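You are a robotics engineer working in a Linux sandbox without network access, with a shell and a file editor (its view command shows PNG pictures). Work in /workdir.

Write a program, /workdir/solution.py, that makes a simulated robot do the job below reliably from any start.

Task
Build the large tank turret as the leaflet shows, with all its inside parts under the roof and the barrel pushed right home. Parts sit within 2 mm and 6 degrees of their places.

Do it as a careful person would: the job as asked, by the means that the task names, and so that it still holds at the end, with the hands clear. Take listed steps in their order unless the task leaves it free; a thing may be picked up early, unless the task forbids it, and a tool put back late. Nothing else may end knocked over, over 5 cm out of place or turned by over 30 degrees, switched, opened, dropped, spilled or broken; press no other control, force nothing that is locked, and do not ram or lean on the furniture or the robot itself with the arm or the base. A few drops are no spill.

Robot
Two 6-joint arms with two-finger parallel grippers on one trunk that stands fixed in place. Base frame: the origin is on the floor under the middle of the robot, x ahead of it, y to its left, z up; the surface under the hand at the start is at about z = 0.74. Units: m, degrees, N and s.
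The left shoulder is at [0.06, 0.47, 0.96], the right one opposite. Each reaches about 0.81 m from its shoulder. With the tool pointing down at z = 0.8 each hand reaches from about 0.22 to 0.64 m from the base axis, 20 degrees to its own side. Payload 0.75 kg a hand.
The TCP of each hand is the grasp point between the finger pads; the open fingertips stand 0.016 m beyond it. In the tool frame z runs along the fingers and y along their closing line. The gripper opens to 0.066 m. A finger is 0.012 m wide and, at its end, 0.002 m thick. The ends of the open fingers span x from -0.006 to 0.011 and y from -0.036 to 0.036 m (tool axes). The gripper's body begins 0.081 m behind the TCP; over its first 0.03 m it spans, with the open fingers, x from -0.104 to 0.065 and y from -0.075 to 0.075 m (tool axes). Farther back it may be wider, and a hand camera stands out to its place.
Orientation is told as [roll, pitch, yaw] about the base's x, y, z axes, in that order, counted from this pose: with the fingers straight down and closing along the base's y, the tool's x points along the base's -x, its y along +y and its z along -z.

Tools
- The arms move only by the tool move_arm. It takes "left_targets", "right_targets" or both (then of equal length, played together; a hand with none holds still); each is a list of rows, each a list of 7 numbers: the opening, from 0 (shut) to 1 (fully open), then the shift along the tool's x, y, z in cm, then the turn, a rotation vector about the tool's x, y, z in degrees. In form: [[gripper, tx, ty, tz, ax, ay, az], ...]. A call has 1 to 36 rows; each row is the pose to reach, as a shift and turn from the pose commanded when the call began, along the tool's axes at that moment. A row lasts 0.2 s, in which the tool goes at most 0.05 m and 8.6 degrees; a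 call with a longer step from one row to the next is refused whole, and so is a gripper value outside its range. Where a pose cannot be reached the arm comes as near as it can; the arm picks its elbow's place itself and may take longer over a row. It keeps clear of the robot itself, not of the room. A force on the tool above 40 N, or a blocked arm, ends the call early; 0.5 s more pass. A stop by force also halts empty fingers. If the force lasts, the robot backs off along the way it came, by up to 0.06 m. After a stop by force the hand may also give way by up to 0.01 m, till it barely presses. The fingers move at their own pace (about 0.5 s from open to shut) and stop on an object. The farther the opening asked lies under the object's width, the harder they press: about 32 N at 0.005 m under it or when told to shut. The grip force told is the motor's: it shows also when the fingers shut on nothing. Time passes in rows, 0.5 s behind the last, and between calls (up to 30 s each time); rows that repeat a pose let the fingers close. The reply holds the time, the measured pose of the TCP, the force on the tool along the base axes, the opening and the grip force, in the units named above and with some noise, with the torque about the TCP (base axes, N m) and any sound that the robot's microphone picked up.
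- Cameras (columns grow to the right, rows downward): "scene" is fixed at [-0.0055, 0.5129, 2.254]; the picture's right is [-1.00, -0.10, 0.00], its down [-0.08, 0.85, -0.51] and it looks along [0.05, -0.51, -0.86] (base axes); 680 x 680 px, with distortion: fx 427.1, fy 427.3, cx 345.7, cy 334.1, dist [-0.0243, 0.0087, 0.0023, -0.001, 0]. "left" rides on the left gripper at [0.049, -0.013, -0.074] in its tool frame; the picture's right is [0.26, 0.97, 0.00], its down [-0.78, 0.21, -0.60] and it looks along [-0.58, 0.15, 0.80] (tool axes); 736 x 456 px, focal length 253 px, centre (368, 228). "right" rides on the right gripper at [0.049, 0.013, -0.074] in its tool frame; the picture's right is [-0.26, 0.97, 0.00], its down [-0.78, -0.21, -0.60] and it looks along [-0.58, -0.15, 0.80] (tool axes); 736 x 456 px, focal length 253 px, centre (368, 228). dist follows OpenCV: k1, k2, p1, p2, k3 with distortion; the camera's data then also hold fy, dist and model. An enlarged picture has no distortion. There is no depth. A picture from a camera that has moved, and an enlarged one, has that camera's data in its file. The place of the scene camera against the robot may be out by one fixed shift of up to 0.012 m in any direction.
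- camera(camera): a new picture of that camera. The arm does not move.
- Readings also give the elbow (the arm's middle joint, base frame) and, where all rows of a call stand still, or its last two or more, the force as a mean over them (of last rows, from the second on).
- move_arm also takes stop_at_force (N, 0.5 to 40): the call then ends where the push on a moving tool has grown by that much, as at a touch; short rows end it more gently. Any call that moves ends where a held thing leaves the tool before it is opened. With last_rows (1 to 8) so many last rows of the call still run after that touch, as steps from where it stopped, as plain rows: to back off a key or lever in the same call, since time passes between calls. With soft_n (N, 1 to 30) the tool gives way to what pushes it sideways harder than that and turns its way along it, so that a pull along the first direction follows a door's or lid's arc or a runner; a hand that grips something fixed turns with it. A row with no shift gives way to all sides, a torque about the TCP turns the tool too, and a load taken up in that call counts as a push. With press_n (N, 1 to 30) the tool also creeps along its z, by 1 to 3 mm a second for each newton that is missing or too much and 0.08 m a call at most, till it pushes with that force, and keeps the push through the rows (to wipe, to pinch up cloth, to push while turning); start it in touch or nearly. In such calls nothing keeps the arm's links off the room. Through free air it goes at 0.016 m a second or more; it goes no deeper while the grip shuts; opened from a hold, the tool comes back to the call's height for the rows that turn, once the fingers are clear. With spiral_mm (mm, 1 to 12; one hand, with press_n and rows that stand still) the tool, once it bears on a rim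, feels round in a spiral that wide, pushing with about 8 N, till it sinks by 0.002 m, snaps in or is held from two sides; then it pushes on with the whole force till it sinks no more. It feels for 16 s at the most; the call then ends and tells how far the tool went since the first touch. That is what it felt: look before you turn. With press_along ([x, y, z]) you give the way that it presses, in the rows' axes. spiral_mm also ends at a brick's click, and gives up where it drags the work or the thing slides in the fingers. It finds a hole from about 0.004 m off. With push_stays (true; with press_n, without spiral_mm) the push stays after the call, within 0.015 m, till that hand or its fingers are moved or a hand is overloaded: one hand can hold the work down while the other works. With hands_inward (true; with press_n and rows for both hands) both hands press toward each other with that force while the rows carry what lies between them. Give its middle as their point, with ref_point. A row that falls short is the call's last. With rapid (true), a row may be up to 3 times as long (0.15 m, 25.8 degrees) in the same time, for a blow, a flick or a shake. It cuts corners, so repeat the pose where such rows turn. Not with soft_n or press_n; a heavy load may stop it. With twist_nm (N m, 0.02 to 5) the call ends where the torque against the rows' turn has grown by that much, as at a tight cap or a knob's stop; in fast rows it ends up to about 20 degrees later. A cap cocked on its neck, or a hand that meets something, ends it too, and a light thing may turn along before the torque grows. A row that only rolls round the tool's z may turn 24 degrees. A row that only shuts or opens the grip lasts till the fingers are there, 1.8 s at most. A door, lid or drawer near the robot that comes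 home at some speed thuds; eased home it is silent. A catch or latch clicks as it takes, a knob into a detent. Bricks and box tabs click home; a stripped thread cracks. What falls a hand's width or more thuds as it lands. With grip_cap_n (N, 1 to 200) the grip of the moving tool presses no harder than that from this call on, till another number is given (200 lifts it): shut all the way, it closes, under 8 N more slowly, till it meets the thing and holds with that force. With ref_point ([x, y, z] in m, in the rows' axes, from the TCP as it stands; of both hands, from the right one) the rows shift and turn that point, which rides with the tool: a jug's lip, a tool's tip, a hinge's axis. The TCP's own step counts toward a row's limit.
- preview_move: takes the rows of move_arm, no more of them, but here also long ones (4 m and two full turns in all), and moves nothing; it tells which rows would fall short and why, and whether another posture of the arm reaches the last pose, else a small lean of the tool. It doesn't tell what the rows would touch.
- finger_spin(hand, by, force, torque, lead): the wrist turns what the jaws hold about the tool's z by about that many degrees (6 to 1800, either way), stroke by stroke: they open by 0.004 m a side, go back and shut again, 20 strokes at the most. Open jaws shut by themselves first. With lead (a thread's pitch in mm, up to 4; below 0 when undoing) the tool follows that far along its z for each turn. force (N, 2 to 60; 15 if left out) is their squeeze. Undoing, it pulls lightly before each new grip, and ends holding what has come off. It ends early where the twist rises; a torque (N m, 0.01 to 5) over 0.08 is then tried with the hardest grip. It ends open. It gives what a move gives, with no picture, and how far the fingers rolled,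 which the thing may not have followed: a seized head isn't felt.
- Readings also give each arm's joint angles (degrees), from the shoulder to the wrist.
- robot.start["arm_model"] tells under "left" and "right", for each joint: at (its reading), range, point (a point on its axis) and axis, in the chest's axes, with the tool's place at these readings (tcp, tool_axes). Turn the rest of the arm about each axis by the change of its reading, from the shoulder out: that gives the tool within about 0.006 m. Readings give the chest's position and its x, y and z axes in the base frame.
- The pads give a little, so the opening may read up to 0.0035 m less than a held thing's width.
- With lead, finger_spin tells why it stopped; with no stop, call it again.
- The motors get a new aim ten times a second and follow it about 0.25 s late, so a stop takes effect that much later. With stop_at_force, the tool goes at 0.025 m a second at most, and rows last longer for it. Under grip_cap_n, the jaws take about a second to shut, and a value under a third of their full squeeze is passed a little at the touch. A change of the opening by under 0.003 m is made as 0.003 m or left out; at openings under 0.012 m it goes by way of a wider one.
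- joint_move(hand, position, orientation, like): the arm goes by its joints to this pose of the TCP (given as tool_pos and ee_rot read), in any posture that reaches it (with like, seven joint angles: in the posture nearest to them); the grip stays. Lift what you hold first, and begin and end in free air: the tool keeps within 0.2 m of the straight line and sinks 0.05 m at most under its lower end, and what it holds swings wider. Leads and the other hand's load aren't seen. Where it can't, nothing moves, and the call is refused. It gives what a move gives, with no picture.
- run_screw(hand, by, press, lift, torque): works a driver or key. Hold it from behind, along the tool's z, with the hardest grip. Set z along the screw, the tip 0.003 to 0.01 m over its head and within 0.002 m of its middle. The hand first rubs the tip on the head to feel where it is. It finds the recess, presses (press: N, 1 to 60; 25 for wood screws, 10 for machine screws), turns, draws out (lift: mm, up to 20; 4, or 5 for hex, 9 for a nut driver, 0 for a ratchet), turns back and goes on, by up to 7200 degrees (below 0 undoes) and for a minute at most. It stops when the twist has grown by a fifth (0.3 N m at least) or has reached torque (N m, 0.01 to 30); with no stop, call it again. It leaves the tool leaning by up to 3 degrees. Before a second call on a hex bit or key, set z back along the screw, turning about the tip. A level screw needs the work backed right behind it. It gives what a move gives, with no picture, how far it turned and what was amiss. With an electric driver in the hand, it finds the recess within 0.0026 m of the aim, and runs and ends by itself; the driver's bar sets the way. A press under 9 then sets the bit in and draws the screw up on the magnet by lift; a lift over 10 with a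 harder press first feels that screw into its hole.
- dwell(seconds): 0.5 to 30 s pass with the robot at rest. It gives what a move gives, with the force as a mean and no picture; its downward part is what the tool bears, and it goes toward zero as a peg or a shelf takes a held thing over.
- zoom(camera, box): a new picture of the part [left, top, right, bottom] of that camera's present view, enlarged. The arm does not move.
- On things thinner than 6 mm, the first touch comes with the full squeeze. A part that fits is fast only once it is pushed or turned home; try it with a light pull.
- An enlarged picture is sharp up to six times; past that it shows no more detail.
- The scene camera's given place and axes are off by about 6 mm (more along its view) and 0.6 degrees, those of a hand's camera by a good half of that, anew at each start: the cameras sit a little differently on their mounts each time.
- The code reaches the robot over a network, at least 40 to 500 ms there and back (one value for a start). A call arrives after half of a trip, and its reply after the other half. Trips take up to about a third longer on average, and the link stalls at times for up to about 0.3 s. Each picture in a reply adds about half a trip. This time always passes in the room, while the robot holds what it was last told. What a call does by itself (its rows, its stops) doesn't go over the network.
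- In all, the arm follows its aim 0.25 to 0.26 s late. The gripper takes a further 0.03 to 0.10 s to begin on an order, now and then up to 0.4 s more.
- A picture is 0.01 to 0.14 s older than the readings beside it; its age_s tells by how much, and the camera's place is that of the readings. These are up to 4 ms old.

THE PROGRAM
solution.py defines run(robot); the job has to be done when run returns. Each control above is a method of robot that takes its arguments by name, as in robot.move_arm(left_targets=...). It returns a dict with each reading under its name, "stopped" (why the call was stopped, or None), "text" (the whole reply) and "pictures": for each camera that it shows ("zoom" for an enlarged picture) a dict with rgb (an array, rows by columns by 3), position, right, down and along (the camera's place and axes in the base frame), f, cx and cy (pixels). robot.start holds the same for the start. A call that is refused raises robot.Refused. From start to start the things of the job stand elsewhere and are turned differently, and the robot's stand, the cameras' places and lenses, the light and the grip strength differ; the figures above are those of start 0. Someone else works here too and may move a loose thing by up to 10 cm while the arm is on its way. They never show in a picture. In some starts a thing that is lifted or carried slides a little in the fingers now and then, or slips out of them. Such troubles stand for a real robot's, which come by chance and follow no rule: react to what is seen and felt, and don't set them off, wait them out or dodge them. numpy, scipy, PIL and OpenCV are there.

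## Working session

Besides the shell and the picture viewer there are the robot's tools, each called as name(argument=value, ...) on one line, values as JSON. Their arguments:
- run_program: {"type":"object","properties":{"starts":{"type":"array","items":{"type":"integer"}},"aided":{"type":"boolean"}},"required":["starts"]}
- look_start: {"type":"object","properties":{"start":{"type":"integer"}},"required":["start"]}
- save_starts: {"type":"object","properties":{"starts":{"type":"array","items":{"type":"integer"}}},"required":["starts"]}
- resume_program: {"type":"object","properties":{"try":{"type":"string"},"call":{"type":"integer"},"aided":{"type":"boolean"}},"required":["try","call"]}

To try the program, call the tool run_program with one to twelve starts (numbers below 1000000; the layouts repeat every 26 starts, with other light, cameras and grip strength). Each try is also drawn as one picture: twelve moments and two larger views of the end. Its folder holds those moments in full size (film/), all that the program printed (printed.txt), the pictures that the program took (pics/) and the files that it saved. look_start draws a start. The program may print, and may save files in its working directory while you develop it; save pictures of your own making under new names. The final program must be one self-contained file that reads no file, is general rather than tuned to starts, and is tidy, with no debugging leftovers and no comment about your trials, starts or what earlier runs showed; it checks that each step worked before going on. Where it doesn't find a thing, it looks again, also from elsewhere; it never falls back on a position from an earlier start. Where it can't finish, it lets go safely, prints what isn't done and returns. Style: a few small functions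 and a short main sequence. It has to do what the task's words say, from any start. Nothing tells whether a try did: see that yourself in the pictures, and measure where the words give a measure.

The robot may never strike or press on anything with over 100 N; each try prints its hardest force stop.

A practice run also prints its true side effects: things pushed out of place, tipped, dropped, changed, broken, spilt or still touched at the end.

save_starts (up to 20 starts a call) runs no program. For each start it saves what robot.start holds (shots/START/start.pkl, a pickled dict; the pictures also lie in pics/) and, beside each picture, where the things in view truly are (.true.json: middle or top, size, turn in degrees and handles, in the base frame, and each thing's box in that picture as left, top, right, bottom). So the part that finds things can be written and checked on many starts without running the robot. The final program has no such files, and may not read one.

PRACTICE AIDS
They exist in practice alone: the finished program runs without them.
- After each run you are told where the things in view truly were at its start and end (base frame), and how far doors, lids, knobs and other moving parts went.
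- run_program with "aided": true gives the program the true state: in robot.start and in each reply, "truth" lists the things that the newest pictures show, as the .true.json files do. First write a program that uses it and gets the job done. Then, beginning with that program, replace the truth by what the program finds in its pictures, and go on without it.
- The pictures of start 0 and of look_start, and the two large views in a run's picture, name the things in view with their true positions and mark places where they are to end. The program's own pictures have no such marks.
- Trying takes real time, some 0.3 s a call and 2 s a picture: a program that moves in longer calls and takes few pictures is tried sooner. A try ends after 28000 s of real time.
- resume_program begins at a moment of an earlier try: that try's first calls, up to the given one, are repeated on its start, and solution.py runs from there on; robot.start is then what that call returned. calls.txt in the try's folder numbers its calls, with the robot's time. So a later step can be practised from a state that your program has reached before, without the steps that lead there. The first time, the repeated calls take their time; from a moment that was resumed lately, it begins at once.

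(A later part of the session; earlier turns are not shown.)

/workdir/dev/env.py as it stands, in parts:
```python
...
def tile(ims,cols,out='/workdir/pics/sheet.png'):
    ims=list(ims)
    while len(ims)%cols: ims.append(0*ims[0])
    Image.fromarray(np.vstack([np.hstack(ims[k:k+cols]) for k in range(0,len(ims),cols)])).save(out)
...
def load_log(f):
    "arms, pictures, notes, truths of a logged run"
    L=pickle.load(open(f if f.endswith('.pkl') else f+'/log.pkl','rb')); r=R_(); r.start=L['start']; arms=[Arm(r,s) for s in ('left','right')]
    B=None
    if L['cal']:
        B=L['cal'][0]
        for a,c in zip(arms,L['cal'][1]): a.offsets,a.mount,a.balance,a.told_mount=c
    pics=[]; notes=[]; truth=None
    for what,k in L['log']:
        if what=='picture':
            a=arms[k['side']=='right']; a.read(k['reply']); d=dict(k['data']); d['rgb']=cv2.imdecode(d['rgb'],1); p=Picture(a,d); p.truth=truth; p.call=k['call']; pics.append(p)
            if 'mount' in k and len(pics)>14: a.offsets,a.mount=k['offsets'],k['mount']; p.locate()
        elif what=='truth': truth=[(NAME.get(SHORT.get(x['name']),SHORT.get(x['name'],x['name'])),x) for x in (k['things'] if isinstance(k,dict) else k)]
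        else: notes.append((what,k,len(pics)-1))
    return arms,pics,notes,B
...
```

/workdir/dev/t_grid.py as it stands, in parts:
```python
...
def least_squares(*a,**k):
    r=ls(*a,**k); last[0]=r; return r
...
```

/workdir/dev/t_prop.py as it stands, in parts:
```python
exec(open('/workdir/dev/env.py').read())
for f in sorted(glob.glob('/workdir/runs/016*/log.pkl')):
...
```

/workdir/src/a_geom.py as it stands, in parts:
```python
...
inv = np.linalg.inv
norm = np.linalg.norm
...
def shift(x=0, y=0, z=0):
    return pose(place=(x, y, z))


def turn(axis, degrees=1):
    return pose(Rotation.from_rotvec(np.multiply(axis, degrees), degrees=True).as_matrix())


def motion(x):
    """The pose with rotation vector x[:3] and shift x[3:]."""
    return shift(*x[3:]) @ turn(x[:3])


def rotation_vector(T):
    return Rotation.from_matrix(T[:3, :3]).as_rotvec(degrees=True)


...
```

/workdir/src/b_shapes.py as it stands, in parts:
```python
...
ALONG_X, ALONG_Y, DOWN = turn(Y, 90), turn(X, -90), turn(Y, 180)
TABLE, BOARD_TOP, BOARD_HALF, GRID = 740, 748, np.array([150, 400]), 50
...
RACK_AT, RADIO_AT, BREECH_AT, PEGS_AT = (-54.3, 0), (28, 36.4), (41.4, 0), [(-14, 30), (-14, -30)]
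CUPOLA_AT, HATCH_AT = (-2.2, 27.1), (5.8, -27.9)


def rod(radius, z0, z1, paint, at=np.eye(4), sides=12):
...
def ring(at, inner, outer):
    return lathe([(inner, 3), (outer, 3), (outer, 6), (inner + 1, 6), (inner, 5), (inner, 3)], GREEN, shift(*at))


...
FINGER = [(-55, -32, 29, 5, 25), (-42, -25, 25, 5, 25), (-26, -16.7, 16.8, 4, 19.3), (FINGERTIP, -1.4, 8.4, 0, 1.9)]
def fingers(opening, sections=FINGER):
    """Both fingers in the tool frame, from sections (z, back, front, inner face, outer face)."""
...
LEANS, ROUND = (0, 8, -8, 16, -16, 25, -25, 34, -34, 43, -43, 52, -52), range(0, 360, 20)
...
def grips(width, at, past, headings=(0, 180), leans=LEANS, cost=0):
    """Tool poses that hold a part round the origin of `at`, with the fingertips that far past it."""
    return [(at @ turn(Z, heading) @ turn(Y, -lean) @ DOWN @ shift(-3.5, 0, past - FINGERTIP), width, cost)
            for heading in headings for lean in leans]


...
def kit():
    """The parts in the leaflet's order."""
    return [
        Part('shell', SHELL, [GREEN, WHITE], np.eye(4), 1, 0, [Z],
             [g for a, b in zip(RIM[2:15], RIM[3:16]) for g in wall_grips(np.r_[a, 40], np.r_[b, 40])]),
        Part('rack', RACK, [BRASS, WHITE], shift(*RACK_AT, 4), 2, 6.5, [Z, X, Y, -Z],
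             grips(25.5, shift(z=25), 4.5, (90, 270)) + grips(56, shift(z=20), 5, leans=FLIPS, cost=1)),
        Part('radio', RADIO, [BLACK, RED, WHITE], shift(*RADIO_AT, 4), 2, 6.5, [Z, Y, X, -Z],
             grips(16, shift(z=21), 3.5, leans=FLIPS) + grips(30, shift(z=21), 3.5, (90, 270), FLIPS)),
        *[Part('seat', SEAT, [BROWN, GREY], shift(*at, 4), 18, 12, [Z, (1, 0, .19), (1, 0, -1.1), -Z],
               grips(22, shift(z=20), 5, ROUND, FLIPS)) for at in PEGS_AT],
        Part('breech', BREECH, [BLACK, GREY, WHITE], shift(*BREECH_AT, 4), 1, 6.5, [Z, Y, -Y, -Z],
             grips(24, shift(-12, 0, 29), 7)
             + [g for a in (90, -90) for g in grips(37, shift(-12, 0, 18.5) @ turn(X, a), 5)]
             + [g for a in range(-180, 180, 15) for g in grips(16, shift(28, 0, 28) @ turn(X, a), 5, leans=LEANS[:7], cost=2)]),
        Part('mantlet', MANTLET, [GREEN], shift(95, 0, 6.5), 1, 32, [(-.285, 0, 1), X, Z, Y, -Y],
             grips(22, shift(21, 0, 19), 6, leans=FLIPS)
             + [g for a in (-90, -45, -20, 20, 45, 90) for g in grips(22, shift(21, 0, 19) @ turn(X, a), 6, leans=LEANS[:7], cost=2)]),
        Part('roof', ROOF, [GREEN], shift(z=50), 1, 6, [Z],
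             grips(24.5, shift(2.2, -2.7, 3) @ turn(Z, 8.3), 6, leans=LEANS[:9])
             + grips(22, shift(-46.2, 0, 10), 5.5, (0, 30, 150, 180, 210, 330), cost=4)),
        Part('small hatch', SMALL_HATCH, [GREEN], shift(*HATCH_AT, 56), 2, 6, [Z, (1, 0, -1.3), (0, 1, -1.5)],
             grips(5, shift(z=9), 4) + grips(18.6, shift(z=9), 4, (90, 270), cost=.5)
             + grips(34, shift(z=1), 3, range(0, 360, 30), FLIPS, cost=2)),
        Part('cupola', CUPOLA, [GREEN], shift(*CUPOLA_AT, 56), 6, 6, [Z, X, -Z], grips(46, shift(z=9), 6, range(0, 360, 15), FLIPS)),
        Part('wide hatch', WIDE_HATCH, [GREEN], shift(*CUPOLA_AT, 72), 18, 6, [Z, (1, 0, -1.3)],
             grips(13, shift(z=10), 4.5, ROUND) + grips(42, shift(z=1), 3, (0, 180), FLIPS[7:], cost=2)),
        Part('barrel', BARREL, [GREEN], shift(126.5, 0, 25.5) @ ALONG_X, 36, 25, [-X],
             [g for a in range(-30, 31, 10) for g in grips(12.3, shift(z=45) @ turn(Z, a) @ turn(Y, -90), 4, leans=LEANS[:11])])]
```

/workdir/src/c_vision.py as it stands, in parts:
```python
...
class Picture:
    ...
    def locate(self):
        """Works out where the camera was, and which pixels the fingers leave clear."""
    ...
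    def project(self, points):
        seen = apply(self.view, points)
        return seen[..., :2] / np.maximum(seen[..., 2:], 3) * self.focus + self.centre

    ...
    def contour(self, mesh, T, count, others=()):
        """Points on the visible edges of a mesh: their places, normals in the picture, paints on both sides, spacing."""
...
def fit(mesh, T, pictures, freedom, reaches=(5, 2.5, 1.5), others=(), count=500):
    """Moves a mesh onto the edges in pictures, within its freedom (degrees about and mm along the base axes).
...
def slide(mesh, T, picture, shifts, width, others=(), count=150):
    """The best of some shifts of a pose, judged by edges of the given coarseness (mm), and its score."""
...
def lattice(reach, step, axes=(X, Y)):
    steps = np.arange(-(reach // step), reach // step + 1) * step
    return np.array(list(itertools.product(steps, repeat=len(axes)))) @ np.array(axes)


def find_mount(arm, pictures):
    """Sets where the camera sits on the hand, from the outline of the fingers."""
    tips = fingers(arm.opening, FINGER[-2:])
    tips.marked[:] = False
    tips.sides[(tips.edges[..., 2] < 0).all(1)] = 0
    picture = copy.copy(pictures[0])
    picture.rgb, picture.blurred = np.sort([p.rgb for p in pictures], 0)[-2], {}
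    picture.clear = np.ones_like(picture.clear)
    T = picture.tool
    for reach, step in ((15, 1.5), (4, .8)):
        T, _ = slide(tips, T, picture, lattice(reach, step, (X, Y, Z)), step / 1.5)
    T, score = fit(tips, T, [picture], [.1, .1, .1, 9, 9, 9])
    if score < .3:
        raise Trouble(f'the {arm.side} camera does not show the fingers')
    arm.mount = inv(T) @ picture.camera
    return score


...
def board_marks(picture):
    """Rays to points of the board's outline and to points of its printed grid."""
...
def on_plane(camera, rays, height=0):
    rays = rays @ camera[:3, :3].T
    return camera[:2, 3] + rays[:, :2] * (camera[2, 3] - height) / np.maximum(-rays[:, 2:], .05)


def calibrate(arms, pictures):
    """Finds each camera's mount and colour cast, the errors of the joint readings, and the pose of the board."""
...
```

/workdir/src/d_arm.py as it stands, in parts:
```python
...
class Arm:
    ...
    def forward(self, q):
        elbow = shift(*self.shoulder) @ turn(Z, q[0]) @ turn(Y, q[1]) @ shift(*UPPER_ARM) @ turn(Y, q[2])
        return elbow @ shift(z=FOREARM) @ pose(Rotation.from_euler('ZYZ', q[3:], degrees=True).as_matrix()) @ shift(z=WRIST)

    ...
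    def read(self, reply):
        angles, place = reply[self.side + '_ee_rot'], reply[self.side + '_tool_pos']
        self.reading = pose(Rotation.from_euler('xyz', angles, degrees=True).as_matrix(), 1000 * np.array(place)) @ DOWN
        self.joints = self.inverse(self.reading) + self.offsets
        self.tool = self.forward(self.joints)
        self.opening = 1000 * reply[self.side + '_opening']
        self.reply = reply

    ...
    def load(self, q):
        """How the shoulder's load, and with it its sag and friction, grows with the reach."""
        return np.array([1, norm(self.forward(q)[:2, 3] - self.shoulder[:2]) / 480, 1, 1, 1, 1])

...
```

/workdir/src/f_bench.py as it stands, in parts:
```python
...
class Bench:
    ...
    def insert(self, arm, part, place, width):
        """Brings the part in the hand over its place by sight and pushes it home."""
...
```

View /workdir/pics/sheet.png

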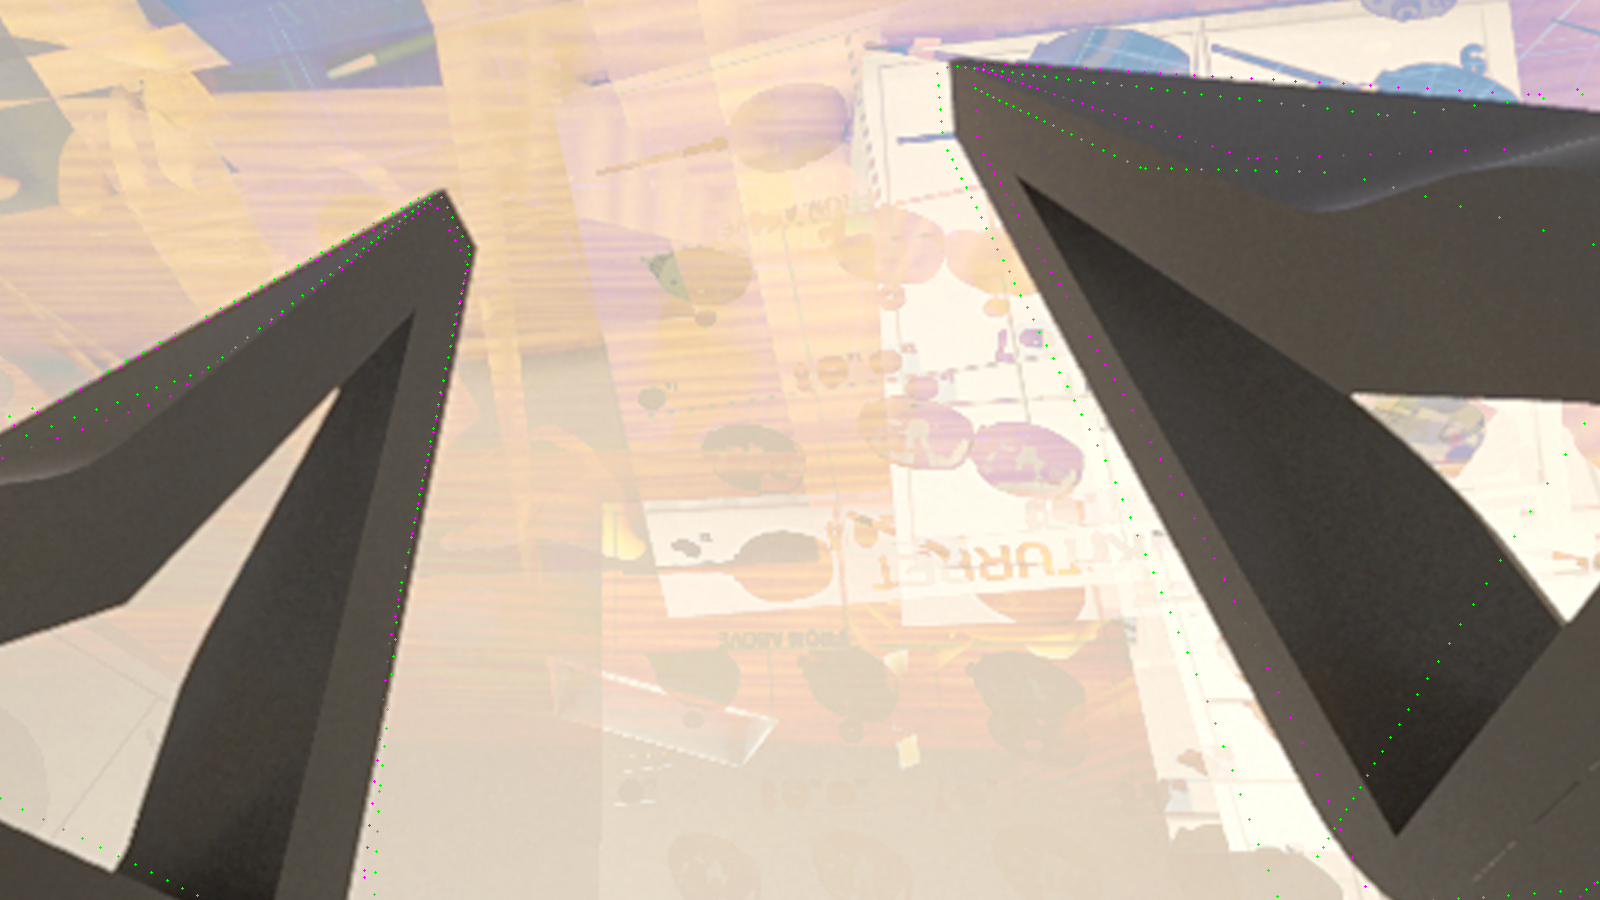

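```bash
cd /workdir && cat > dev/t_mount.py <<'E'
from env import *
f=sys.argv[1]
arms,pics,notes,B=load_log(f); pics=pics[:14]
a=arms[1]; a.mount=a.told_mount; a.offsets=np.zeros(6); own=[q for q in pics if q.arm is a]
for p in own: p.locate()
tips = fingers(65.9, FINGER[-2:])
tips.marked[:] = False
tips.sides[(tips.edges[..., 2] < 0).all(1)] = 0
picture = copy.copy(own[0])
picture.rgb, picture.blurred = np.sort([p.rgb for p in own], 0)[-2], {}
picture.clear = np.ones_like(picture.clear)
T = picture.tool; Ts=[T]
for reach, step in ((15, 1.5), (4, .8)):
    T, s = slide(tips, T, picture, lattice(reach, step, (X, Y, Z)), step / 1.5); print(s,(inv(picture.tool)@T)[:3,3]); Ts.append(T)
T, score = fit(tips, T, [picture], [.1, .1, .1, 9, 9, 9]); print(score,(inv(picture.tool)@T)[:3,3]); Ts.append(T)
im=cv2.resize((255*(picture.rgb/255)**.6).astype('u1'),None,fx=3,fy=3,interpolation=cv2.INTER_CUBIC)
for T,c in zip(Ts,((255,0,0),(0,0,255),(0,255,0),(255,0,255))):
    P=picture.contour(tips,T,300)[0]
    for u,v in (picture.project(P)*3).astype(int):
        cv2.circle(im,(int(u),int(v)),2,c,-1)
tile([im[400:1300,400:2000]],1)
E
python3 dev/t_mount.py runs/019_start2
```

```text
0.5857406750073035 [  4.51   3.   -12.  ]
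0.5242837800830603 [  4.5   3.  -11.2]
0.6197933186393426 [  4.28   3.46 -10.24]
```

View /workdir/pics/sheet.png

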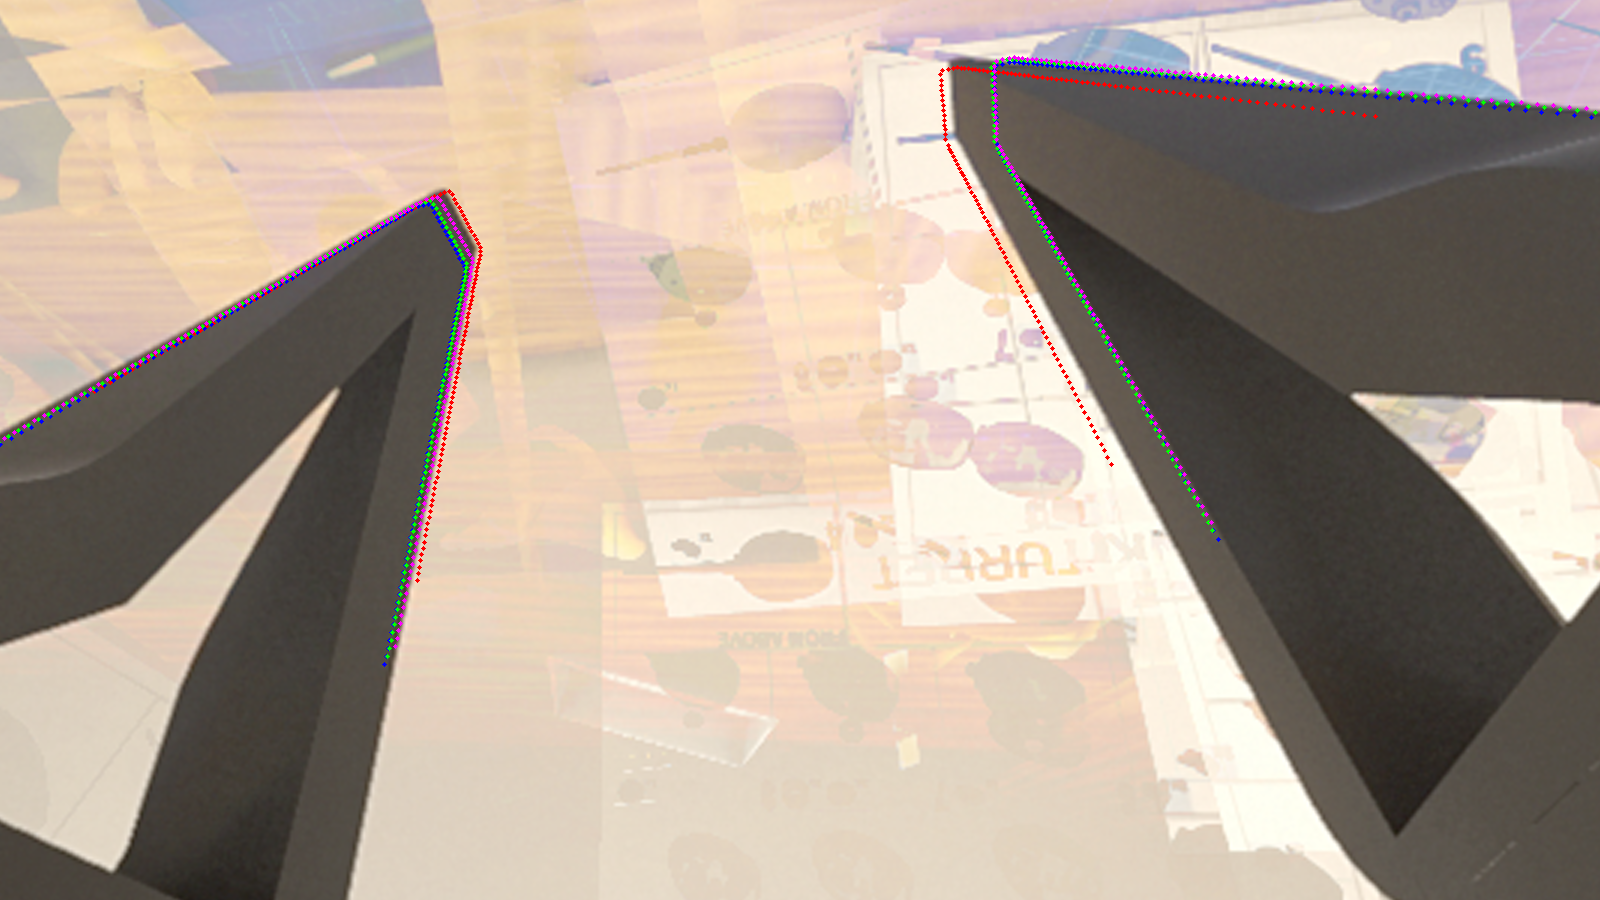

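```bash
cd /workdir && python3 - <<'E'
s=open('src/c_vision.py').read()
s=s.replace("""    picture.rgb, picture.blurred = np.sort([p.rgb for p in pictures], 0)[-2], {}
""","""    picture.rgb = np.maximum(np.sort([p.rgb for p in pictures], 0)[-2], (48 / arm.balance).astype('f4'))  # hides their hollows
    picture.blurred = {}
""")
open('src/c_vision.py','w').write(s)
s=open('dev/env.py').read()
s=s.replace("if L['cal']:","if L.get('cal'):")
open('dev/env.py','w').write(s)
E
cat > dev/t_cal3.py <<'E'
from env import *
def solve(name,mt,mr,fs,n=15):
    doubt=np.r_[np.tile([3]*6+[mr]*3+[mt]*3+[fs],2),10,50,50,.5]
    def misses(x,spread):
        board=B@motion([0,0,*x[26:]]); out=[x/doubt]
        for p,(rim,lines) in zip(pics,marks):
            y=x[:26].reshape(2,13)[arms.index(p.arm)]; a=p.arm
            cam=inv(board)@a.forward(p.readings+a.offsets+y[:6])@motion(y[6:12])@a.mount
            k=np.array([1+y[12],1+y[12],1])
            m=(np.abs(on_plane(cam,rim*k))-BOARD_HALF).max(1); off=(on_plane(cam,lines*k)+25)%50-25
            m=np.r_[m[::4],off[np.arange(len(off)),np.abs(off).argmin(1)]]
            out.append(.5*m/np.hypot(m,spread))
        return np.concatenate(out)
    x=np.zeros(len(doubt)); c0=(misses(x,1.2)**2).sum()
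    for s in (3,1.2): r=least_squares(misses,x,x_scale=doubt,args=(s,),max_nfev=n); x=r.x
    print('  ',name,round(c0,1),'->',round(2*r.cost,1),x[:26].reshape(2,13)[:,6:12].round(1).tolist())
for f in sys.argv[1:]:
    arms,pics,notes,B=load_log(f); pics=pics[:14]
    for a in arms: a.mount=a.told_mount; a.offsets=np.zeros(6); a.balance=np.ones(3)
    for p in pics: p.locate()
    B=calibrate(arms,pics); print(f,B[:3,3])
    for a in arms:
        d=inv(a.told_mount)@a.mount; print('   off',a.offsets.round(1),'mount',rotation_vector(d).round(2),d[:3,3].round(1))
    marks=[board_marks(p) for p in pics]
    solve('all',8,3,1e-5)
E
(python3 dev/t_cal3.py runs/019_start2 runs/016_start{1,13,19,22} > /tmp/a.txt 2>&1 &  python3 dev/t_cal3.py runs/016_start{25,5,6} runs/017_start0 runs/015_start3 > /tmp/b.txt 2>&1; wait); cat /tmp/a.txt /tmp/b.txt
```

```text
runs/019_start2 [483.64  48.78 747.85]
   off [-0.7 -0.2  0.1  1.7 -0.1 -0.8] mount [-0.18 -0.07 -0.1 ] [-2.3  2.5 -3.9]
   off [ 1.9  0.1 -0.2 -5.9  0.6  1. ] mount [0.23 0.01 0.14] [0.4 0.1 2.5]
   all 1071.4 -> 1061.7 [[-0.1, -0.1, 0.0, 0.3, -0.2, -0.3], [0.1, -0.1, -0.0, 0.2, 0.6, -0.7]]
Traceback (most recent call last):
  File "/workdir/dev/t_cal3.py", line 18, in <module>
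    arms,pics,notes,B=load_log(f); pics=pics[:14]
                      ~~~~~~~~^^^
  File "/workdir/dev/env.py", line 45, in load_log
    for what,k in L['log']:
                  ~^^^^^^^
KeyError: 'log'
Traceback (most recent call last):
  File "/workdir/dev/t_cal3.py", line 18, in <module>
    arms,pics,notes,B=load_log(f); pics=pics[:14]
                      ~~~~~~~~^^^
  File "/workdir/dev/env.py", line 45, in load_log
    for what,k in L['log']:
                  ~^^^^^^^
KeyError: 'log'
```

```bash
cd /workdir && ls runs/016_start1 runs/017_start5 runs/015_start3; sed -i 's/    arms,pics,notes,B=load_log(f); pics=pics\[:14\]/    arms,pics=(load_survey(f+"\/log.pkl") if "016_" in f else load_log(f))[:2]; pics=pics[:14]/' dev/t_cal3.py
(python3 dev/t_cal3.py runs/016_start{1,13,19,22} runs/017_start22 > /tmp/a.txt 2>&1 &  python3 dev/t_cal3.py runs/016_start{25,5,6} runs/017_start{0,5,6} > /tmp/b.txt 2>&1; wait); cat /tmp/a.txt /tmp/b.txt
```

```text
runs/015_start3:
calls.txt
film
film.png
log.pkl
pics
printed.txt
solution.py

runs/016_start1:
calls.txt
film
film.png
log.pkl
pics
printed.txt
solution.py

runs/017_start5:
calls.txt
film
film.png
log.pkl
pics
printed.txt
solution.py
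runs/016_start1 [432.29  -5.7  747.78]
   off [-0.4  0.1 -0.6 -0.8  0.2 -1.3] mount [0.25 0.08 0.06] [-1.3  1.7  3.2]
   off [-0.4 -0.3  0.3 -1.3  2.4  0.5] mount [0.43 0.2  0.21] [-0.1  2.4  4.5]
   all 1112.4 -> 1107.0 [[0.0, -0.0, -0.0, 0.2, 0.3, -0.0], [0.0, 0.0, -0.0, -0.3, 0.3, -0.5]]
runs/016_start13 [430.4  -50.98 747.68]
   off [-1.  -0.3  0.4  2.9  1.1  2.7] mount [0.34 0.09 0.09] [-1.1 -2.2 -3.1]
   off [ 0.5 -0.2  0.1 -1.4  1.1 -0.7] mount [ 0.34 -0.06  0.05] [ 0.5 -2.8 -1.3]
   all 1293.8 -> 1289.8 [[-0.0, 0.2, -0.0, -0.6, 0.0, -0.5], [-0.0, 0.0, -0.0, -0.1, -0.1, -0.2]]
runs/016_start19 [538.94 106.8  748.01]
   off [-0.  -0.  -0.1  2.7  0.4 -0.1] mount [-0.02  0.07  0.1 ] [1.  0.2 3. ]
   off [-0.1 -0.2 -0.   1.9 -2.4  2.3] mount [ 0.36 -0.13 -0.04] [ 1.1 -3.4  0.6]
   all 1044.4 -> 1030.0 [[-0.1, -0.2, 0.0, 0.3, -0.4, -0.8], [0.1, -0.1, -0.0, 0.1, 0.6, -0.5]]
runs/016_start22 [488.58 -48.3  747.61]
   off [ 0.8 -0.  -0.4 -1.   1.1 -2. ] mount [ 0.48  0.04 -0.06] [ 0.7 -0.2  3.9]
   off [-1.8 -0.2 -0.1  4.9 -1.  -0.4] mount [ 0.24 -0.39 -0.25] [-4.1  4.2 -1.1]
   all 1037.5 -> 1026.9 [[-0.1, 0.1, -0.0, -0.5, -0.5, -0.4], [-0.0, -0.1, 0.0, 0.4, -0.2, -0.1]]
runs/017_start22 [488.05 -48.1  747.51]
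   off [ 0.8  0.1 -0.6 -1.   1.4 -2.1] mount [ 0.49  0.06 -0.04] [ 0.7 -0.2  3.8]
   off [-1.7 -0.3  0.   4.9 -1.1 -0.3] mount [ 0.27 -0.39 -0.26] [-4.3  4.3 -1. ]
   all 1111.6 -> 1098.0 [[-0.1, 0.1, 0.0, -0.4, -0.8, -0.4], [-0.1, -0.1, -0.0, 0.5, -0.3, -0.2]]
runs/016_start25 [433.43  51.2  747.68]
   off [ 0.2  0.2 -0.5  0.2  2.1  1.9] mount [0.06 0.09 0.06] [-0.3 -0.6  2.5]
   off [-1.2 -0.1 -0.4  3.3  1.2  0.9] mount [ 0.47 -0.07  0.02] [-1.  -1.9  1.9]
   all 1192.7 -> 1183.4 [[-0.1, 0.1, 0.0, -0.4, -0.3, -0.2], [-0.1, -0.1, 0.0, 0.2, -0.6, -0.5]]
runs/016_start5 [486.32  46.33 746.88]
   off [ 0.8 -0.1  0.1 -2.3 -0.5  5.1] mount [ 0.11 -0.48 -0.16] [-3.1 -0.9  3.7]
   off [ 1.1  0.2 -0.4 -4.2  0.3  2.5] mount [ 0.63 -0.26 -0.09] [-1.1 -0.5 -0.7]
   all 1106.6 -> 1096.0 [[-0.1, -0.0, 0.0, -0.1, -0.4, -0.6], [0.1, -0.2, 0.0, 0.4, 0.2, -0.8]]
runs/016_start6 [535.38  46.74 747.94]
   off [-0.7  0.1 -0.4  1.1 -0.   0.7] mount [0.14 0.16 0.06] [-1.4 -1.1 -1.4]
   off [-0.7 -0.1 -0.1  0.6  1.6  1.9] mount [-0.1  -0.09  0.  ] [-1.1 -4.8 -5.4]
   all 1010.1 -> 1003.3 [[-0.0, 0.1, -0.0, -0.4, -0.1, -0.5], [-0.0, -0.0, -0.0, -0.0, -0.2, -0.3]]
runs/017_start0 [540.9  -52.88 747.53]
   off [-0.2 -0.2  0.1  0.3 -2.5 -3.5] mount [ 0.18 -0.26 -0.43] [-2.5  1.9  0.3]
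   off [ 0.4  0.1 -0.2 -2.5 -0.8 -0.6] mount [ 0.19 -0.06 -0.08] [-1.9  3.5  0.3]
   all 1010.6 -> 999.7 [[-0.1, -0.2, 0.0, 0.3, -0.4, -0.9], [0.1, 0.0, -0.0, -0.1, 0.4, -0.0]]
runs/017_start5 [485.98  46.37 746.89]
   off [ 0.7 -0.1  0.1 -2.3 -0.5  5.1] mount [ 0.08 -0.49 -0.17] [-3.  -1.   3.8]
   off [ 1.2  0.3 -0.5 -4.3  0.5  2.6] mount [ 0.63 -0.25 -0.08] [-1.2 -0.4 -0.9]
   all 1126.1 -> 1117.3 [[-0.1, -0.0, 0.0, -0.0, -0.3, -0.3], [0.0, -0.1, 0.0, 0.3, -0.0, -0.6]]
runs/017_start6 [535.2   47.49 748.14]
   off [-0.7 -0.  -0.2  1.1  0.   0.6] mount [0.12 0.13 0.03] [-1.2 -1.4 -1.3]
   off [-0.6 -0.1 -0.2  0.6  1.6  1.9] mount [-0.06 -0.11 -0.01] [-1.  -4.9 -5.2]
   all 1016.4 -> 1013.4 [[-0.0, 0.0, 0.0, -0.3, -0.1, -0.2], [-0.0, -0.0, 0.0, -0.0, -0.2, -0.3]]
```

```bash
cd /workdir && python3 dev/report.py runs/026_start2 mantlet roof "small hatch" cupola "wide hatch" | grep -v "^     n" | cut -c1-170 | tail -62; tail -3 runs/026_start2/calls.txt | cut -c1-200; python3 - <<'E'
import json
for x in json.load(open('/workdir/shots/2/pics/000_scene.true.json'))['things']: print({k:v for k,v in x.items() if k not in('box',)})
E
```

```text
      n1.2 n0.6 5.4(0.9) 5.0(0.9) w2.3 0.4(0.5) 0.2(0.3)
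   insert {'part': 'small hatch', 'short': np.float64(0.2)}
  watch #65 d[-0.5 -0.4  0.1] r[ 0.  -0.1  0.9] s0.50
  check #65 small hatch d[ 0.6  0.2 -0. ] r[ 0.2 -0.4 -0.4] s0.43 
 part {'part': 'cupola', 'call': 526}
   plan {'part': 'cupola', 'total': np.float64(7.9)}
  pick #66 cupola d[ 4.8  5.8 -0.4] r[ -0.5   0.9 -18.5] s0.61 
      n2.3 n1.0 n1.4 n0.9
  gripped 44.1/46 miss [ 1.4  0.6 -0.1] [-0.1  0.3 -0.1]
  sight #67 cupola d[ 0.8 -1.7  0. ] r[-0.7  2.5  5.6] s0.63 44.1
      n2.4 n1.3 n0.5 1.2(1.3) 1.0(0.1) 1.0(0.1)
   plan {'part': 'cupola', 'total': np.float64(2.3)}
  pick #68 cupola d[-6.7 -1.4 -0.4] r[0.  0.2 8.2] s0.58 
      n2.2 n2.5 n0.6 n0.7
  gripped 44.5/46 miss [ 1.  -0.7 -1. ] [ 0.1  0.2 -0. ]
  watch #69 d[-0.6 -1.2 -0.2] r[-0.4  0.3 -0.1] s0.51
  sight #69 cupola d[-0.3 -0.5 -0.1] r[ 0.  0. -0.] s0.42 44.5
      n1.4 n1.0
  watch #70 d[0.3 0.  0.3] r[ 0.  -0.1 -0.1] s0.52
  sight #70 cupola d[-0.  -0.1  0. ] r[0. 0. 0.] s0.42 44.5
      n1.4 n0.8 n1.9 n0.5 5.3(0.8) 0.3(1.3) -0.3(0.7)
   insert {'part': 'cupola', 'short': np.float64(-0.3)}
  watch #71 d[-0.5 -0.2 -0. ] r[ 0.  -0.1  0. ] s0.56
  check #71 cupola d[0.5 0.6 0. ] r[1.3 0.1 0.3] s0.42 
 part {'part': 'wide hatch', 'call': 577}
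   plan {'part': 'wide hatch', 'total': np.float64(7.0)}
  pick #72 wide hatch d[ 0.7  3.1 -0.1] r[ 0.4 -0.3  3.3] s0.70 
      n1.7 n0.6 n2.6 n3.0 n3.2 n4.3 n4.8 n5.3 n5.5 n5.7 n6.1 n5.8 n5.7 n5.7
  gripped 11.3/13 miss [ 3.2  6.1 -4.5] [ 0.8  0.8 -0.1]
  sight #73 wide hatch d[-1.   1.7 -0.8] r[ 2.7 -1.2 -0.9] s0.62 11.299999999999999
      n4.1 n2.2 n1.5 n1.6 n2.1 n2.8 n1.5 n1.6 n2.2 n2.8 n2.0 n3.6 1.3(1.3) 1.3(1.4) 1.4(0.6)
   plan {'part': 'wide hatch', 'total': np.float64(1.4)}
  pick #74 wide hatch d[-0.4  0.6 -0.8] r[ 0.2  0.1 -0.7] s0.56 
      n1.8 n1.0 n0.8
  gripped 11.3/13 miss [ 0.2  0.1 -0.6] [-0.2  0.1 -0.1]
  watch #75 d[ 0.9  1.  -0.3] r[ 0.3 -0.   0.2] s0.55
  sight #75 wide hatch d[0.3 0.9 1.5] r[-0.6 -2.  -0.8] s0.50 11.299999999999999
      n3.9 n0.7
  watch #76 d[-0.6 -0.3  0. ] r[-0.1  0.3  0. ] s0.52
  sight #76 wide hatch d[-0.  -0.1  0. ] r[-0.  0. -0.] s0.47 11.299999999999999
      n1.9 n1.0 n1.2 n0.9 n0.9 n0.8 n1.0 n0.6 6.1(1.4) w2.6 2.1(2.3) w1.9 1.8(2.7) w1.8
   insert {'part': 'wide hatch', 'short': np.float64(1.8)}
  watch #77 d[ 1.3 -0.9 -0.1] r[ 0.  -0.3 -0.5] s0.53
  sight #77 wide hatch d[ 0. -0.  0.] r[-0. -0.  0.] s0.47 11.299999999999999
      n1.1 n0.8 n1.0 n1.0 n0.5 5.7(0.9) w2.2 1.9(2.2) w1.9 1.8(2.5) w1.9
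   insert {'part': 'wide hatch', 'short': np.float64(1.9)}
  watch #78 d[ 1.5 -0.7  0.1] r[ 0.1 -0.1 -0.6] s0.49
  sight #78 wide hatch d[-0.  0.  0.] r[ 0. -0.  0.] s0.49 11.299999999999999
      n1.6 n1.5 n1.0 n1.0 n1.0 n0.6 3.9(0.6) 1.7(0.7) w1.7 1.6(1.7) w1.7 1.7(1.8) w1.6
   insert {'part': 'wide hatch', 'short': np.float64(1.6)}
  watch #79 d[ 0.2 -0.3  0.1] r[-0.1  0.2 -0.2] s0.55
  sight #79 wide hatch d[-0.  0.  0.] r[ 0. -0.  0.] s0.46 11.299999999999999
      n2.2 n1.3 n0.6 5.2(0.6) 1.5(0.7) 1.5(1.2) w1.5 1.5(2.2) w1.5
   insert {'part': 'wide hatch', 'short': np.float64(1.5)}
  watch #80 d[ 0.5 -0.4 -0.3] r[-0.  -0.  -0.2] s0.52
  sight #80 wide hatch d[0. 0. 0.] r[ 0. -0.  0.] s0.47 11.299999999999999
      n1.5 n0.9 n0.8 n1.1 n0.4 4.6(1.1) 1.9(0.5) 2.1(1.1) w2.0 1.8(1.9) w1.9
   insert {'part': 'wide hatch', 'short': np.float64(1.9)}
  watch #81 d[ 0.3 -0.3  0.3] r[ 0.  -0.1 -0.1] s0.53
  sight #81 wide hatch d[-0.  0.  0.] r[ 0. -0. -0.] s0.48 11.299999999999999
      n1.0 n0.6 4.1(1.6) 1.8(0.8) w1.8 1.5(1.4) w1.4 1.4(1.8) w1.6
   insert {'part': 'wide hatch', 'short': np.float64(1.6)}
706 1641.2 s move_arm
707 1643.2 s move_arm
708 1646.8 s move_arm
{'name': 'model breech', 'centre': [0.314, 0.316, 0.762], 'size': [0.072, 0.024, 0.037], 'yaw': 142.0, 'tilt': 13, 'foot_top_z': [0.736, 0.788]}
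{'name': 'model radio', 'centre': [0.436, 0.376, 0.761], 'size': [0.03, 0.016, 0.027], 'yaw': -91.0, 'tilt': 0, 'foot_top_z': [0.748, 0.775]}
{'name': 'stowage rack', 'centre': [0.499, 0.256, 0.763], 'size': [0.026, 0.056, 0.03], 'yaw': 156.0, 'tilt': 0, 'foot_top_z': [0.748, 0.778]}
{'name': 'round turret seat', 'centre': [0.386, 0.044, 0.761], 'size': [0.022, 0.022, 0.026], 'yaw': -127.0, 'tilt': 0, 'foot_top_z': [0.748, 0.774]}
{'name': 'round turret seat', 'centre': [0.504, -0.14, 0.761], 'size': [0.022, 0.022, 0.026], 'yaw': 89.0, 'tilt': 0, 'foot_top_z': [0.748, 0.774]}
{'name': 'turret roof', 'centre': [0.562, 0.389, 0.76], 'size': [0.175, 0.123, 0.024], 'yaw': 17.0, 'tilt': 0, 'foot_top_z': [0.748, 0.771]}
{'name': 'turret cupola', 'centre': [0.53, -0.233, 0.759], 'size': [0.046, 0.046, 0.022], 'yaw': 73.0, 'tilt': 0, 'foot_top_z': [0.748, 0.77]}
{'name': 'wide cupola hatch', 'centre': [0.46, -0.294, 0.758], 'size': [0.042, 0.042, 0.021], 'yaw': 165.0, 'tilt': 0, 'foot_top_z': [0.748, 0.769]}
{'name': 'small roof hatch', 'centre': [0.382, -0.357, 0.755], 'size': [0.034, 0.034, 0.019], 'yaw': 101.0, 'tilt': 35, 'foot_top_z': [0.736, 0.773]}
{'name': 'turret mantlet', 'centre': [0.556, -0.142, 0.763], 'size': [0.032, 0.04, 0.038], 'yaw': -130.0, 'tilt': 16, 'foot_top_z': [0.74, 0.786]}
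{'name': 'model barrel', 'centre': [0.339, -0.164, 0.754], 'size': [0.237, 0.013, 0.013], 'yaw': 107.0, 'tilt': 1, 'foot_top_z': [0.746, 0.761]}
{'name': 'turret project board', 'centre': [0.485, 0.05, 0.752], 'size': [0.8, 0.3, 0.025], 'yaw': -90.0, 'tilt': 0, 'foot_top_z': [0.74, 0.765]}
{'name': 'large turret shell', 'centre': [0.54, 0.099, 0.773], 'size': [0.196, 0.134, 0.05], 'yaw': -90.0, 'tilt': 0, 'foot_top_z': [0.748, 0.798]}
```

View /workdir/runs/026_start2/film.png

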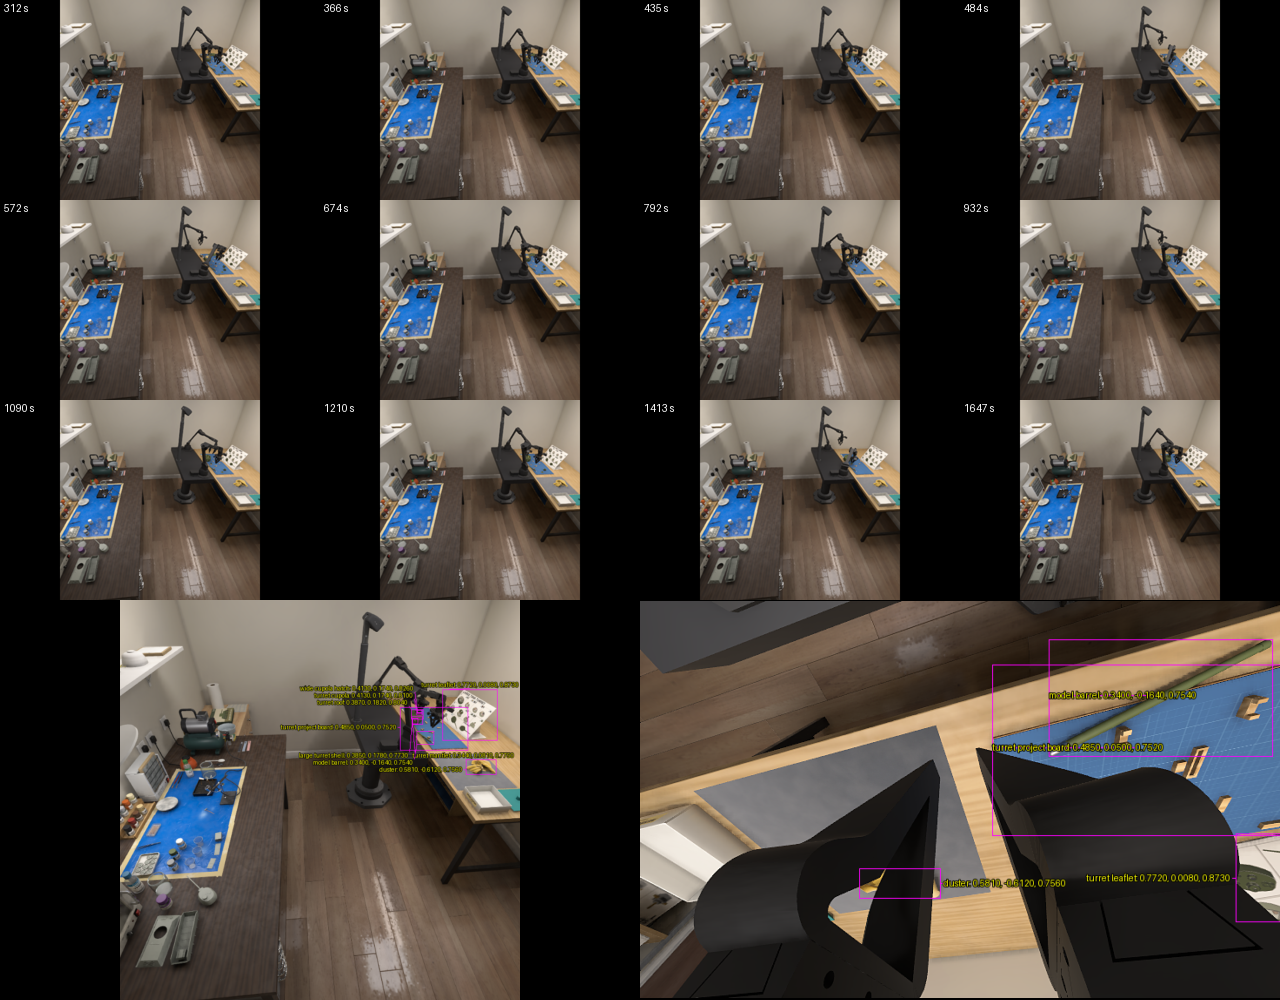

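```bash
cd /workdir && python3 - <<'E'
import sys; sys.path.insert(0,'dev')
from env import *
arms,pics,notes,B=load_log('runs/026_start2')
seen={}
for i,p in enumerate(pics):
    for n,x in p.truth or []:
        if 'centre' in x and norm(np.array(x['centre'][:2])-[.385,.178])<.12:
            key=(n,tuple(x['foot_top_z']),x['tilt'])
            seen.setdefault(key,[]).append((i,x['centre'],x['yaw']))
for k,v in sorted(seen.items()):
    if len(v)>1: print(k,len(v),v[-1])
import json
for n in range(26):
    for x in json.load(open(f'/workdir/shots/{n}/pics/000_scene.true.json'))['things']:
        if x['name']=='model barrel': print(n,x['centre'],x['yaw'],x['tilt'],x['foot_top_z'],end=' | ')
        if 'board' in x['name']: print(x['centre'][:2])
E
```

```text
0 [0.423, -0.213, 0.764] -90.0 0 [0.758, 0.771] | [0.535, -0.05]
1 [0.323, -0.163, 0.764] -90.0 0 [0.758, 0.771] | [0.435, 0.0]
2 [0.339, -0.164, 0.754] 107.0 1 [0.746, 0.761] | [0.485, 0.05]
3 [0.349, -0.062, 0.754] 72.0 1 [0.746, 0.761] | [0.485, 0.0]
4 [0.323, -0.213, 0.764] -90.0 0 [0.758, 0.771] | [0.435, -0.05]
5 [0.403, -0.143, 0.754] -171.0 1 [0.746, 0.761] | [0.485, 0.05]
6 [0.423, -0.113, 0.764] -90.0 0 [0.758, 0.771] | [0.535, 0.05]
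7 [0.373, -0.163, 0.764] -90.0 0 [0.758, 0.771] | [0.485, 0.0]
8 [0.342, -0.089, 0.754] 90.0 1 [0.746, 0.761] | [0.485, 0.0]
9 [0.373, -0.163, 0.764] -90.0 0 [0.758, 0.771] | [0.485, 0.0]
10 [0.323, -0.113, 0.764] -90.0 0 [0.758, 0.771] | [0.435, 0.05]
11 [0.423, -0.013, 0.764] -90.0 0 [0.758, 0.771] | [0.535, 0.15]
12 [0.423, -0.163, 0.764] -90.0 0 [0.758, 0.771] | [0.535, 0.0]
13 [0.323, -0.213, 0.764] -90.0 0 [0.758, 0.771] | [0.435, -0.05]
14 [0.351, -0.108, 0.754] -65.0 1 [0.746, 0.761] | [0.485, 0.0]
15 [0.423, -0.213, 0.764] -90.0 0 [0.758, 0.771] | [0.535, -0.05]
16 [0.389, -0.095, 0.754] -100.0 1 [0.746, 0.761] | [0.535, -0.05]
17 [0.373, -0.163, 0.764] -90.0 0 [0.758, 0.771] | [0.485, 0.0]
18 [0.39, -0.186, 0.754] -38.0 1 [0.746, 0.761] | [0.485, 0.0]
19 [0.347, -0.021, 0.746] -103.0 179 [0.738, 0.754] | [0.535, 0.1]
20 [0.373, -0.213, 0.764] -90.0 0 [0.758, 0.771] | [0.485, -0.05]
21 [0.323, -0.163, 0.764] -90.0 0 [0.758, 0.771] | [0.435, 0.0]
22 [0.396, -0.161, 0.754] -92.0 1 [0.746, 0.761] | [0.485, -0.05]
23 [0.373, -0.213, 0.764] -90.0 0 [0.758, 0.771] | [0.485, -0.05]
24 [0.373, -0.163, 0.764] -90.0 0 [0.758, 0.771] | [0.485, 0.0]
25 [0.323, -0.113, 0.764] -90.0 0 [0.758, 0.771] | [0.435, 0.05]
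```

```bash
cd /workdir && cat > dev/t_stiff.py <<'E'
from env import *
rows=[]
for f in sys.argv[1:]:
    arms,pics,notes,B=load_log(f); L=pickle.load(open(f+'/log.pkl','rb')); last={}
    for what,k in L['log']:
        if what=='follow': last[k['side']]=k
        if what=='picture' and k['side'] in last:
            s=k['side']; F=last.pop(s); a=arms[s=='right']; a.read(k['reply'])
            if np.abs(a.joints-F['after']).max()>.02: continue
            q=a.joints; T=a.forward(q); W=np.r_[k['reply'][s+'_wrist_force'],k['reply'][s+'_ft_torque']]
            J=np.array([np.r_[(a.forward(q+.01*e)-T)[:3,3]/1000/np.radians(.01),rotation_vector(a.forward(q+.01*e)@inv(T))/.01] for e in np.eye(6)])
            rows.append(np.r_[F['aim']+F['sag']*a.load(F['aim'])-q,J@W,a.load(q)[1]])
R=np.array(rows); print(len(R))
for j in range(6):
    A=np.c_[R[:,j],np.ones(len(R)),R[:,12]]; c=np.linalg.lstsq(A,R[:,6+j],rcond=None)[0]
    print(j,c,'sd lag',R[:,j].std().round(2),'sd tau',R[:,6+j].std().round(2),'res',(A@c-R[:,6+j]).std().round(2))
E
python3 dev/t_stiff.py runs/026_start2; grep -n "def \|force" dev/x_ins.py | head -20
```

```text
74
0 [-0.82  0.02 -0.07] sd lag 0.14 sd tau 0.32 res 0.3
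1 [-1.19  0.69 -1.61] sd lag 0.37 sd tau 0.79 res 0.71
2 [-1.36  0.34 -0.77] sd lag 0.3 sd tau 1.39 res 1.32
3 [-0.29 -0.09  0.07] sd lag 0.14 sd tau 0.14 res 0.14
4 [-1.84  0.77 -0.86] sd lag 0.26 sd tau 0.93 res 0.8
5 [-0.11  0.03 -0.03] sd lag 0.15 sd tau 0.06 res 0.06
3:def run(robot):
11:        def err():
```

```bash
cd /workdir && python3 - <<'E'
import sys; sys.path.insert(0,'dev')
from env import *
for r in ('019_start2','026_start2','017_start0','017_start5','017_start6','017_start22'):
    L=pickle.load(open(f'runs/{r}/log.pkl','rb'))
    for s in ('left','right'):
        F=[k for w,k in L['log'] if w=='follow' and k['side']==s]
        if not F: continue
        S=np.array([k['sag'] for k in F]); P=np.array([k['play'] for k in F]); M=np.array([k['aim']-k['after'] for k in F if k['learn']])
        print(r,s,len(F),'sag',np.quantile(S,.05,0),np.quantile(S,.95,0),'play',P[-1],'miss',np.median(np.abs(M),0))
E
sed -n 1,3p runs/026_start2/calls.txt | cut -c1-200; python3 - <<'E'
import pickle
L=pickle.load(open('/workdir/runs/026_start2/log.pkl','rb'))
print([k['reply']['text'] for w,k in L['log'] if w=='picture'][40])
E
```

```text
026_start2 left 252 sag [-0.05 -1.36 -0.69 -0.08 -0.18 -0.06] [ 0.05 -1.07 -0.23  0.04  0.06  0.04] play [0.9  0.94 1.01 0.62 0.88 1.13] miss [0.03 0.07 0.08 0.09 0.14 0.09]
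026_start2 right 153 sag [-0.1  -1.21 -0.85 -0.14 -0.23 -0.07] [ 0.2   0.42 -0.23  0.03  0.19  0.16] play [1.24 1.04 1.44 0.68 1.03 0.96] miss [0.09 0.18 0.22 0.12 0.18 0.12]
1 2.2 s joint_move
2 4.2 s joint_move
3 5.8 s move_arm
time_s: 862.0
left_tool_pos: [0.5632, 0.3891, 0.8137]
left_ee_rot: [1.7, -1.3, -153.5]
left_wrist_force: [7.9, 0.4, -0.3]
left_ft_torque: [-0.04, 0.1, 0.11]
left_opening: 0.0659
left_grasp_force: 0.0
left_joint angles: [8.3, 40.9, 0.0, 75.7, 2.3, 63.5, -146.2]
left_elbow: [0.2992, 0.4348, 1.148]
right_tool_pos: [0.2581, -0.3689, 0.968]
right_ee_rot: [5.3, 1.5, -2.3]
right_wrist_force: [0.6, -0.1, -0.4]
right_ft_torque: [0.0, 0.01, -0.06]
right_opening: 0.0281
right_grasp_force: 0.0
right_joint angles: [22.1, -23.9, 0.0, 131.6, 5.8, 71.5, 22.7]
right_elbow: [-0.002, -0.4948, 1.2581]
left joints allow a turn about the tool's z of: [20.0, -320.0]
chest position: [0.0001, -0.0, 0.96]
chest axes: [[1.0, 0.0, 0.0], [0.0, 1.0, 0.0], [0.0, 0.0, 1.0]]
```

```bash
cd /workdir && python3 - <<'E'
import re
s=open('src/b_shapes.py').read()
s=s.replace("""[(inner, 3), (outer, 3), (outer, 6), (inner + 1, 6), (inner, 5), (inner, 3)]""","""[(inner, 3), (outer, 3), (outer, 6.3), (inner + 1, 6.3), (inner, 5), (inner, 3)]""")
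s=s.replace("shift(*HATCH_AT, 56)","shift(*HATCH_AT, 56.4)").replace("shift(*CUPOLA_AT, 56)","shift(*CUPOLA_AT, 56.5)").replace("shift(*CUPOLA_AT, 72)","shift(*CUPOLA_AT, 72.6)")
s=s.replace("""CUPOLA_AT, HATCH_AT = (-2.2, 27.1), (5.8, -27.9)
""","""CUPOLA_AT, HATCH_AT = (-2.2, 27.1), (5.8, -27.9)
BORE = shift(126.5, 0, 25.5) @ ALONG_X
""")
s=s.replace("""shift(126.5, 0, 25.5) @ ALONG_X, 36, 25, [-X],
             [g for a in range(-30, 31, 10) for g in grips(12.3, shift(z=45) @ turn(Z, a) @ turn(Y, -90), 4, leans=LEANS[:11])])]""",
"""BORE, 1, 25, [-X],
             [g for heading, cost in ((180, 0), (0, 20))  # the first lets the camera see the spigot
              for g in grips(12.3, shift(z=45) @ turn(Y, -90), 4, [heading], LEANS[:11], cost)])]""")
open('src/b_shapes.py','w').write(s)
E
python3 - <<'E'
import sys; sys.path.insert(0,'/workdir/dev')
from env import *
b=kit()[-1]
print(b.rests[0]); print(BORE); print((BORE@b.grips[0])); print(b.rests[0]@b.grips[0])
E
```

```text
[[ 0.  0.  1.  0.]
 [ 0.  1.  0.  0.]
 [-1.  0.  0.  0.]
 [ 0.  0.  0.  1.]]
[[  0.    0.    1.  126.5]
 [  0.    1.    0.    0. ]
 [ -1.    0.    0.   25.5]
 [  0.    0.    0.    1. ]]
[[  1.  -0.  -0. 168.]
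 [ -0.  -1.   0.   0.]
 [ -0.   0.  -1.  38.]
 [  0.   0.   0.   1.]]
[[ 1.  -0.  -0.  41.5]
 [-0.  -1.   0.   0. ]
 [-0.   0.  -1.  12.5]
 [ 0.   0.   0.   1. ]]
```

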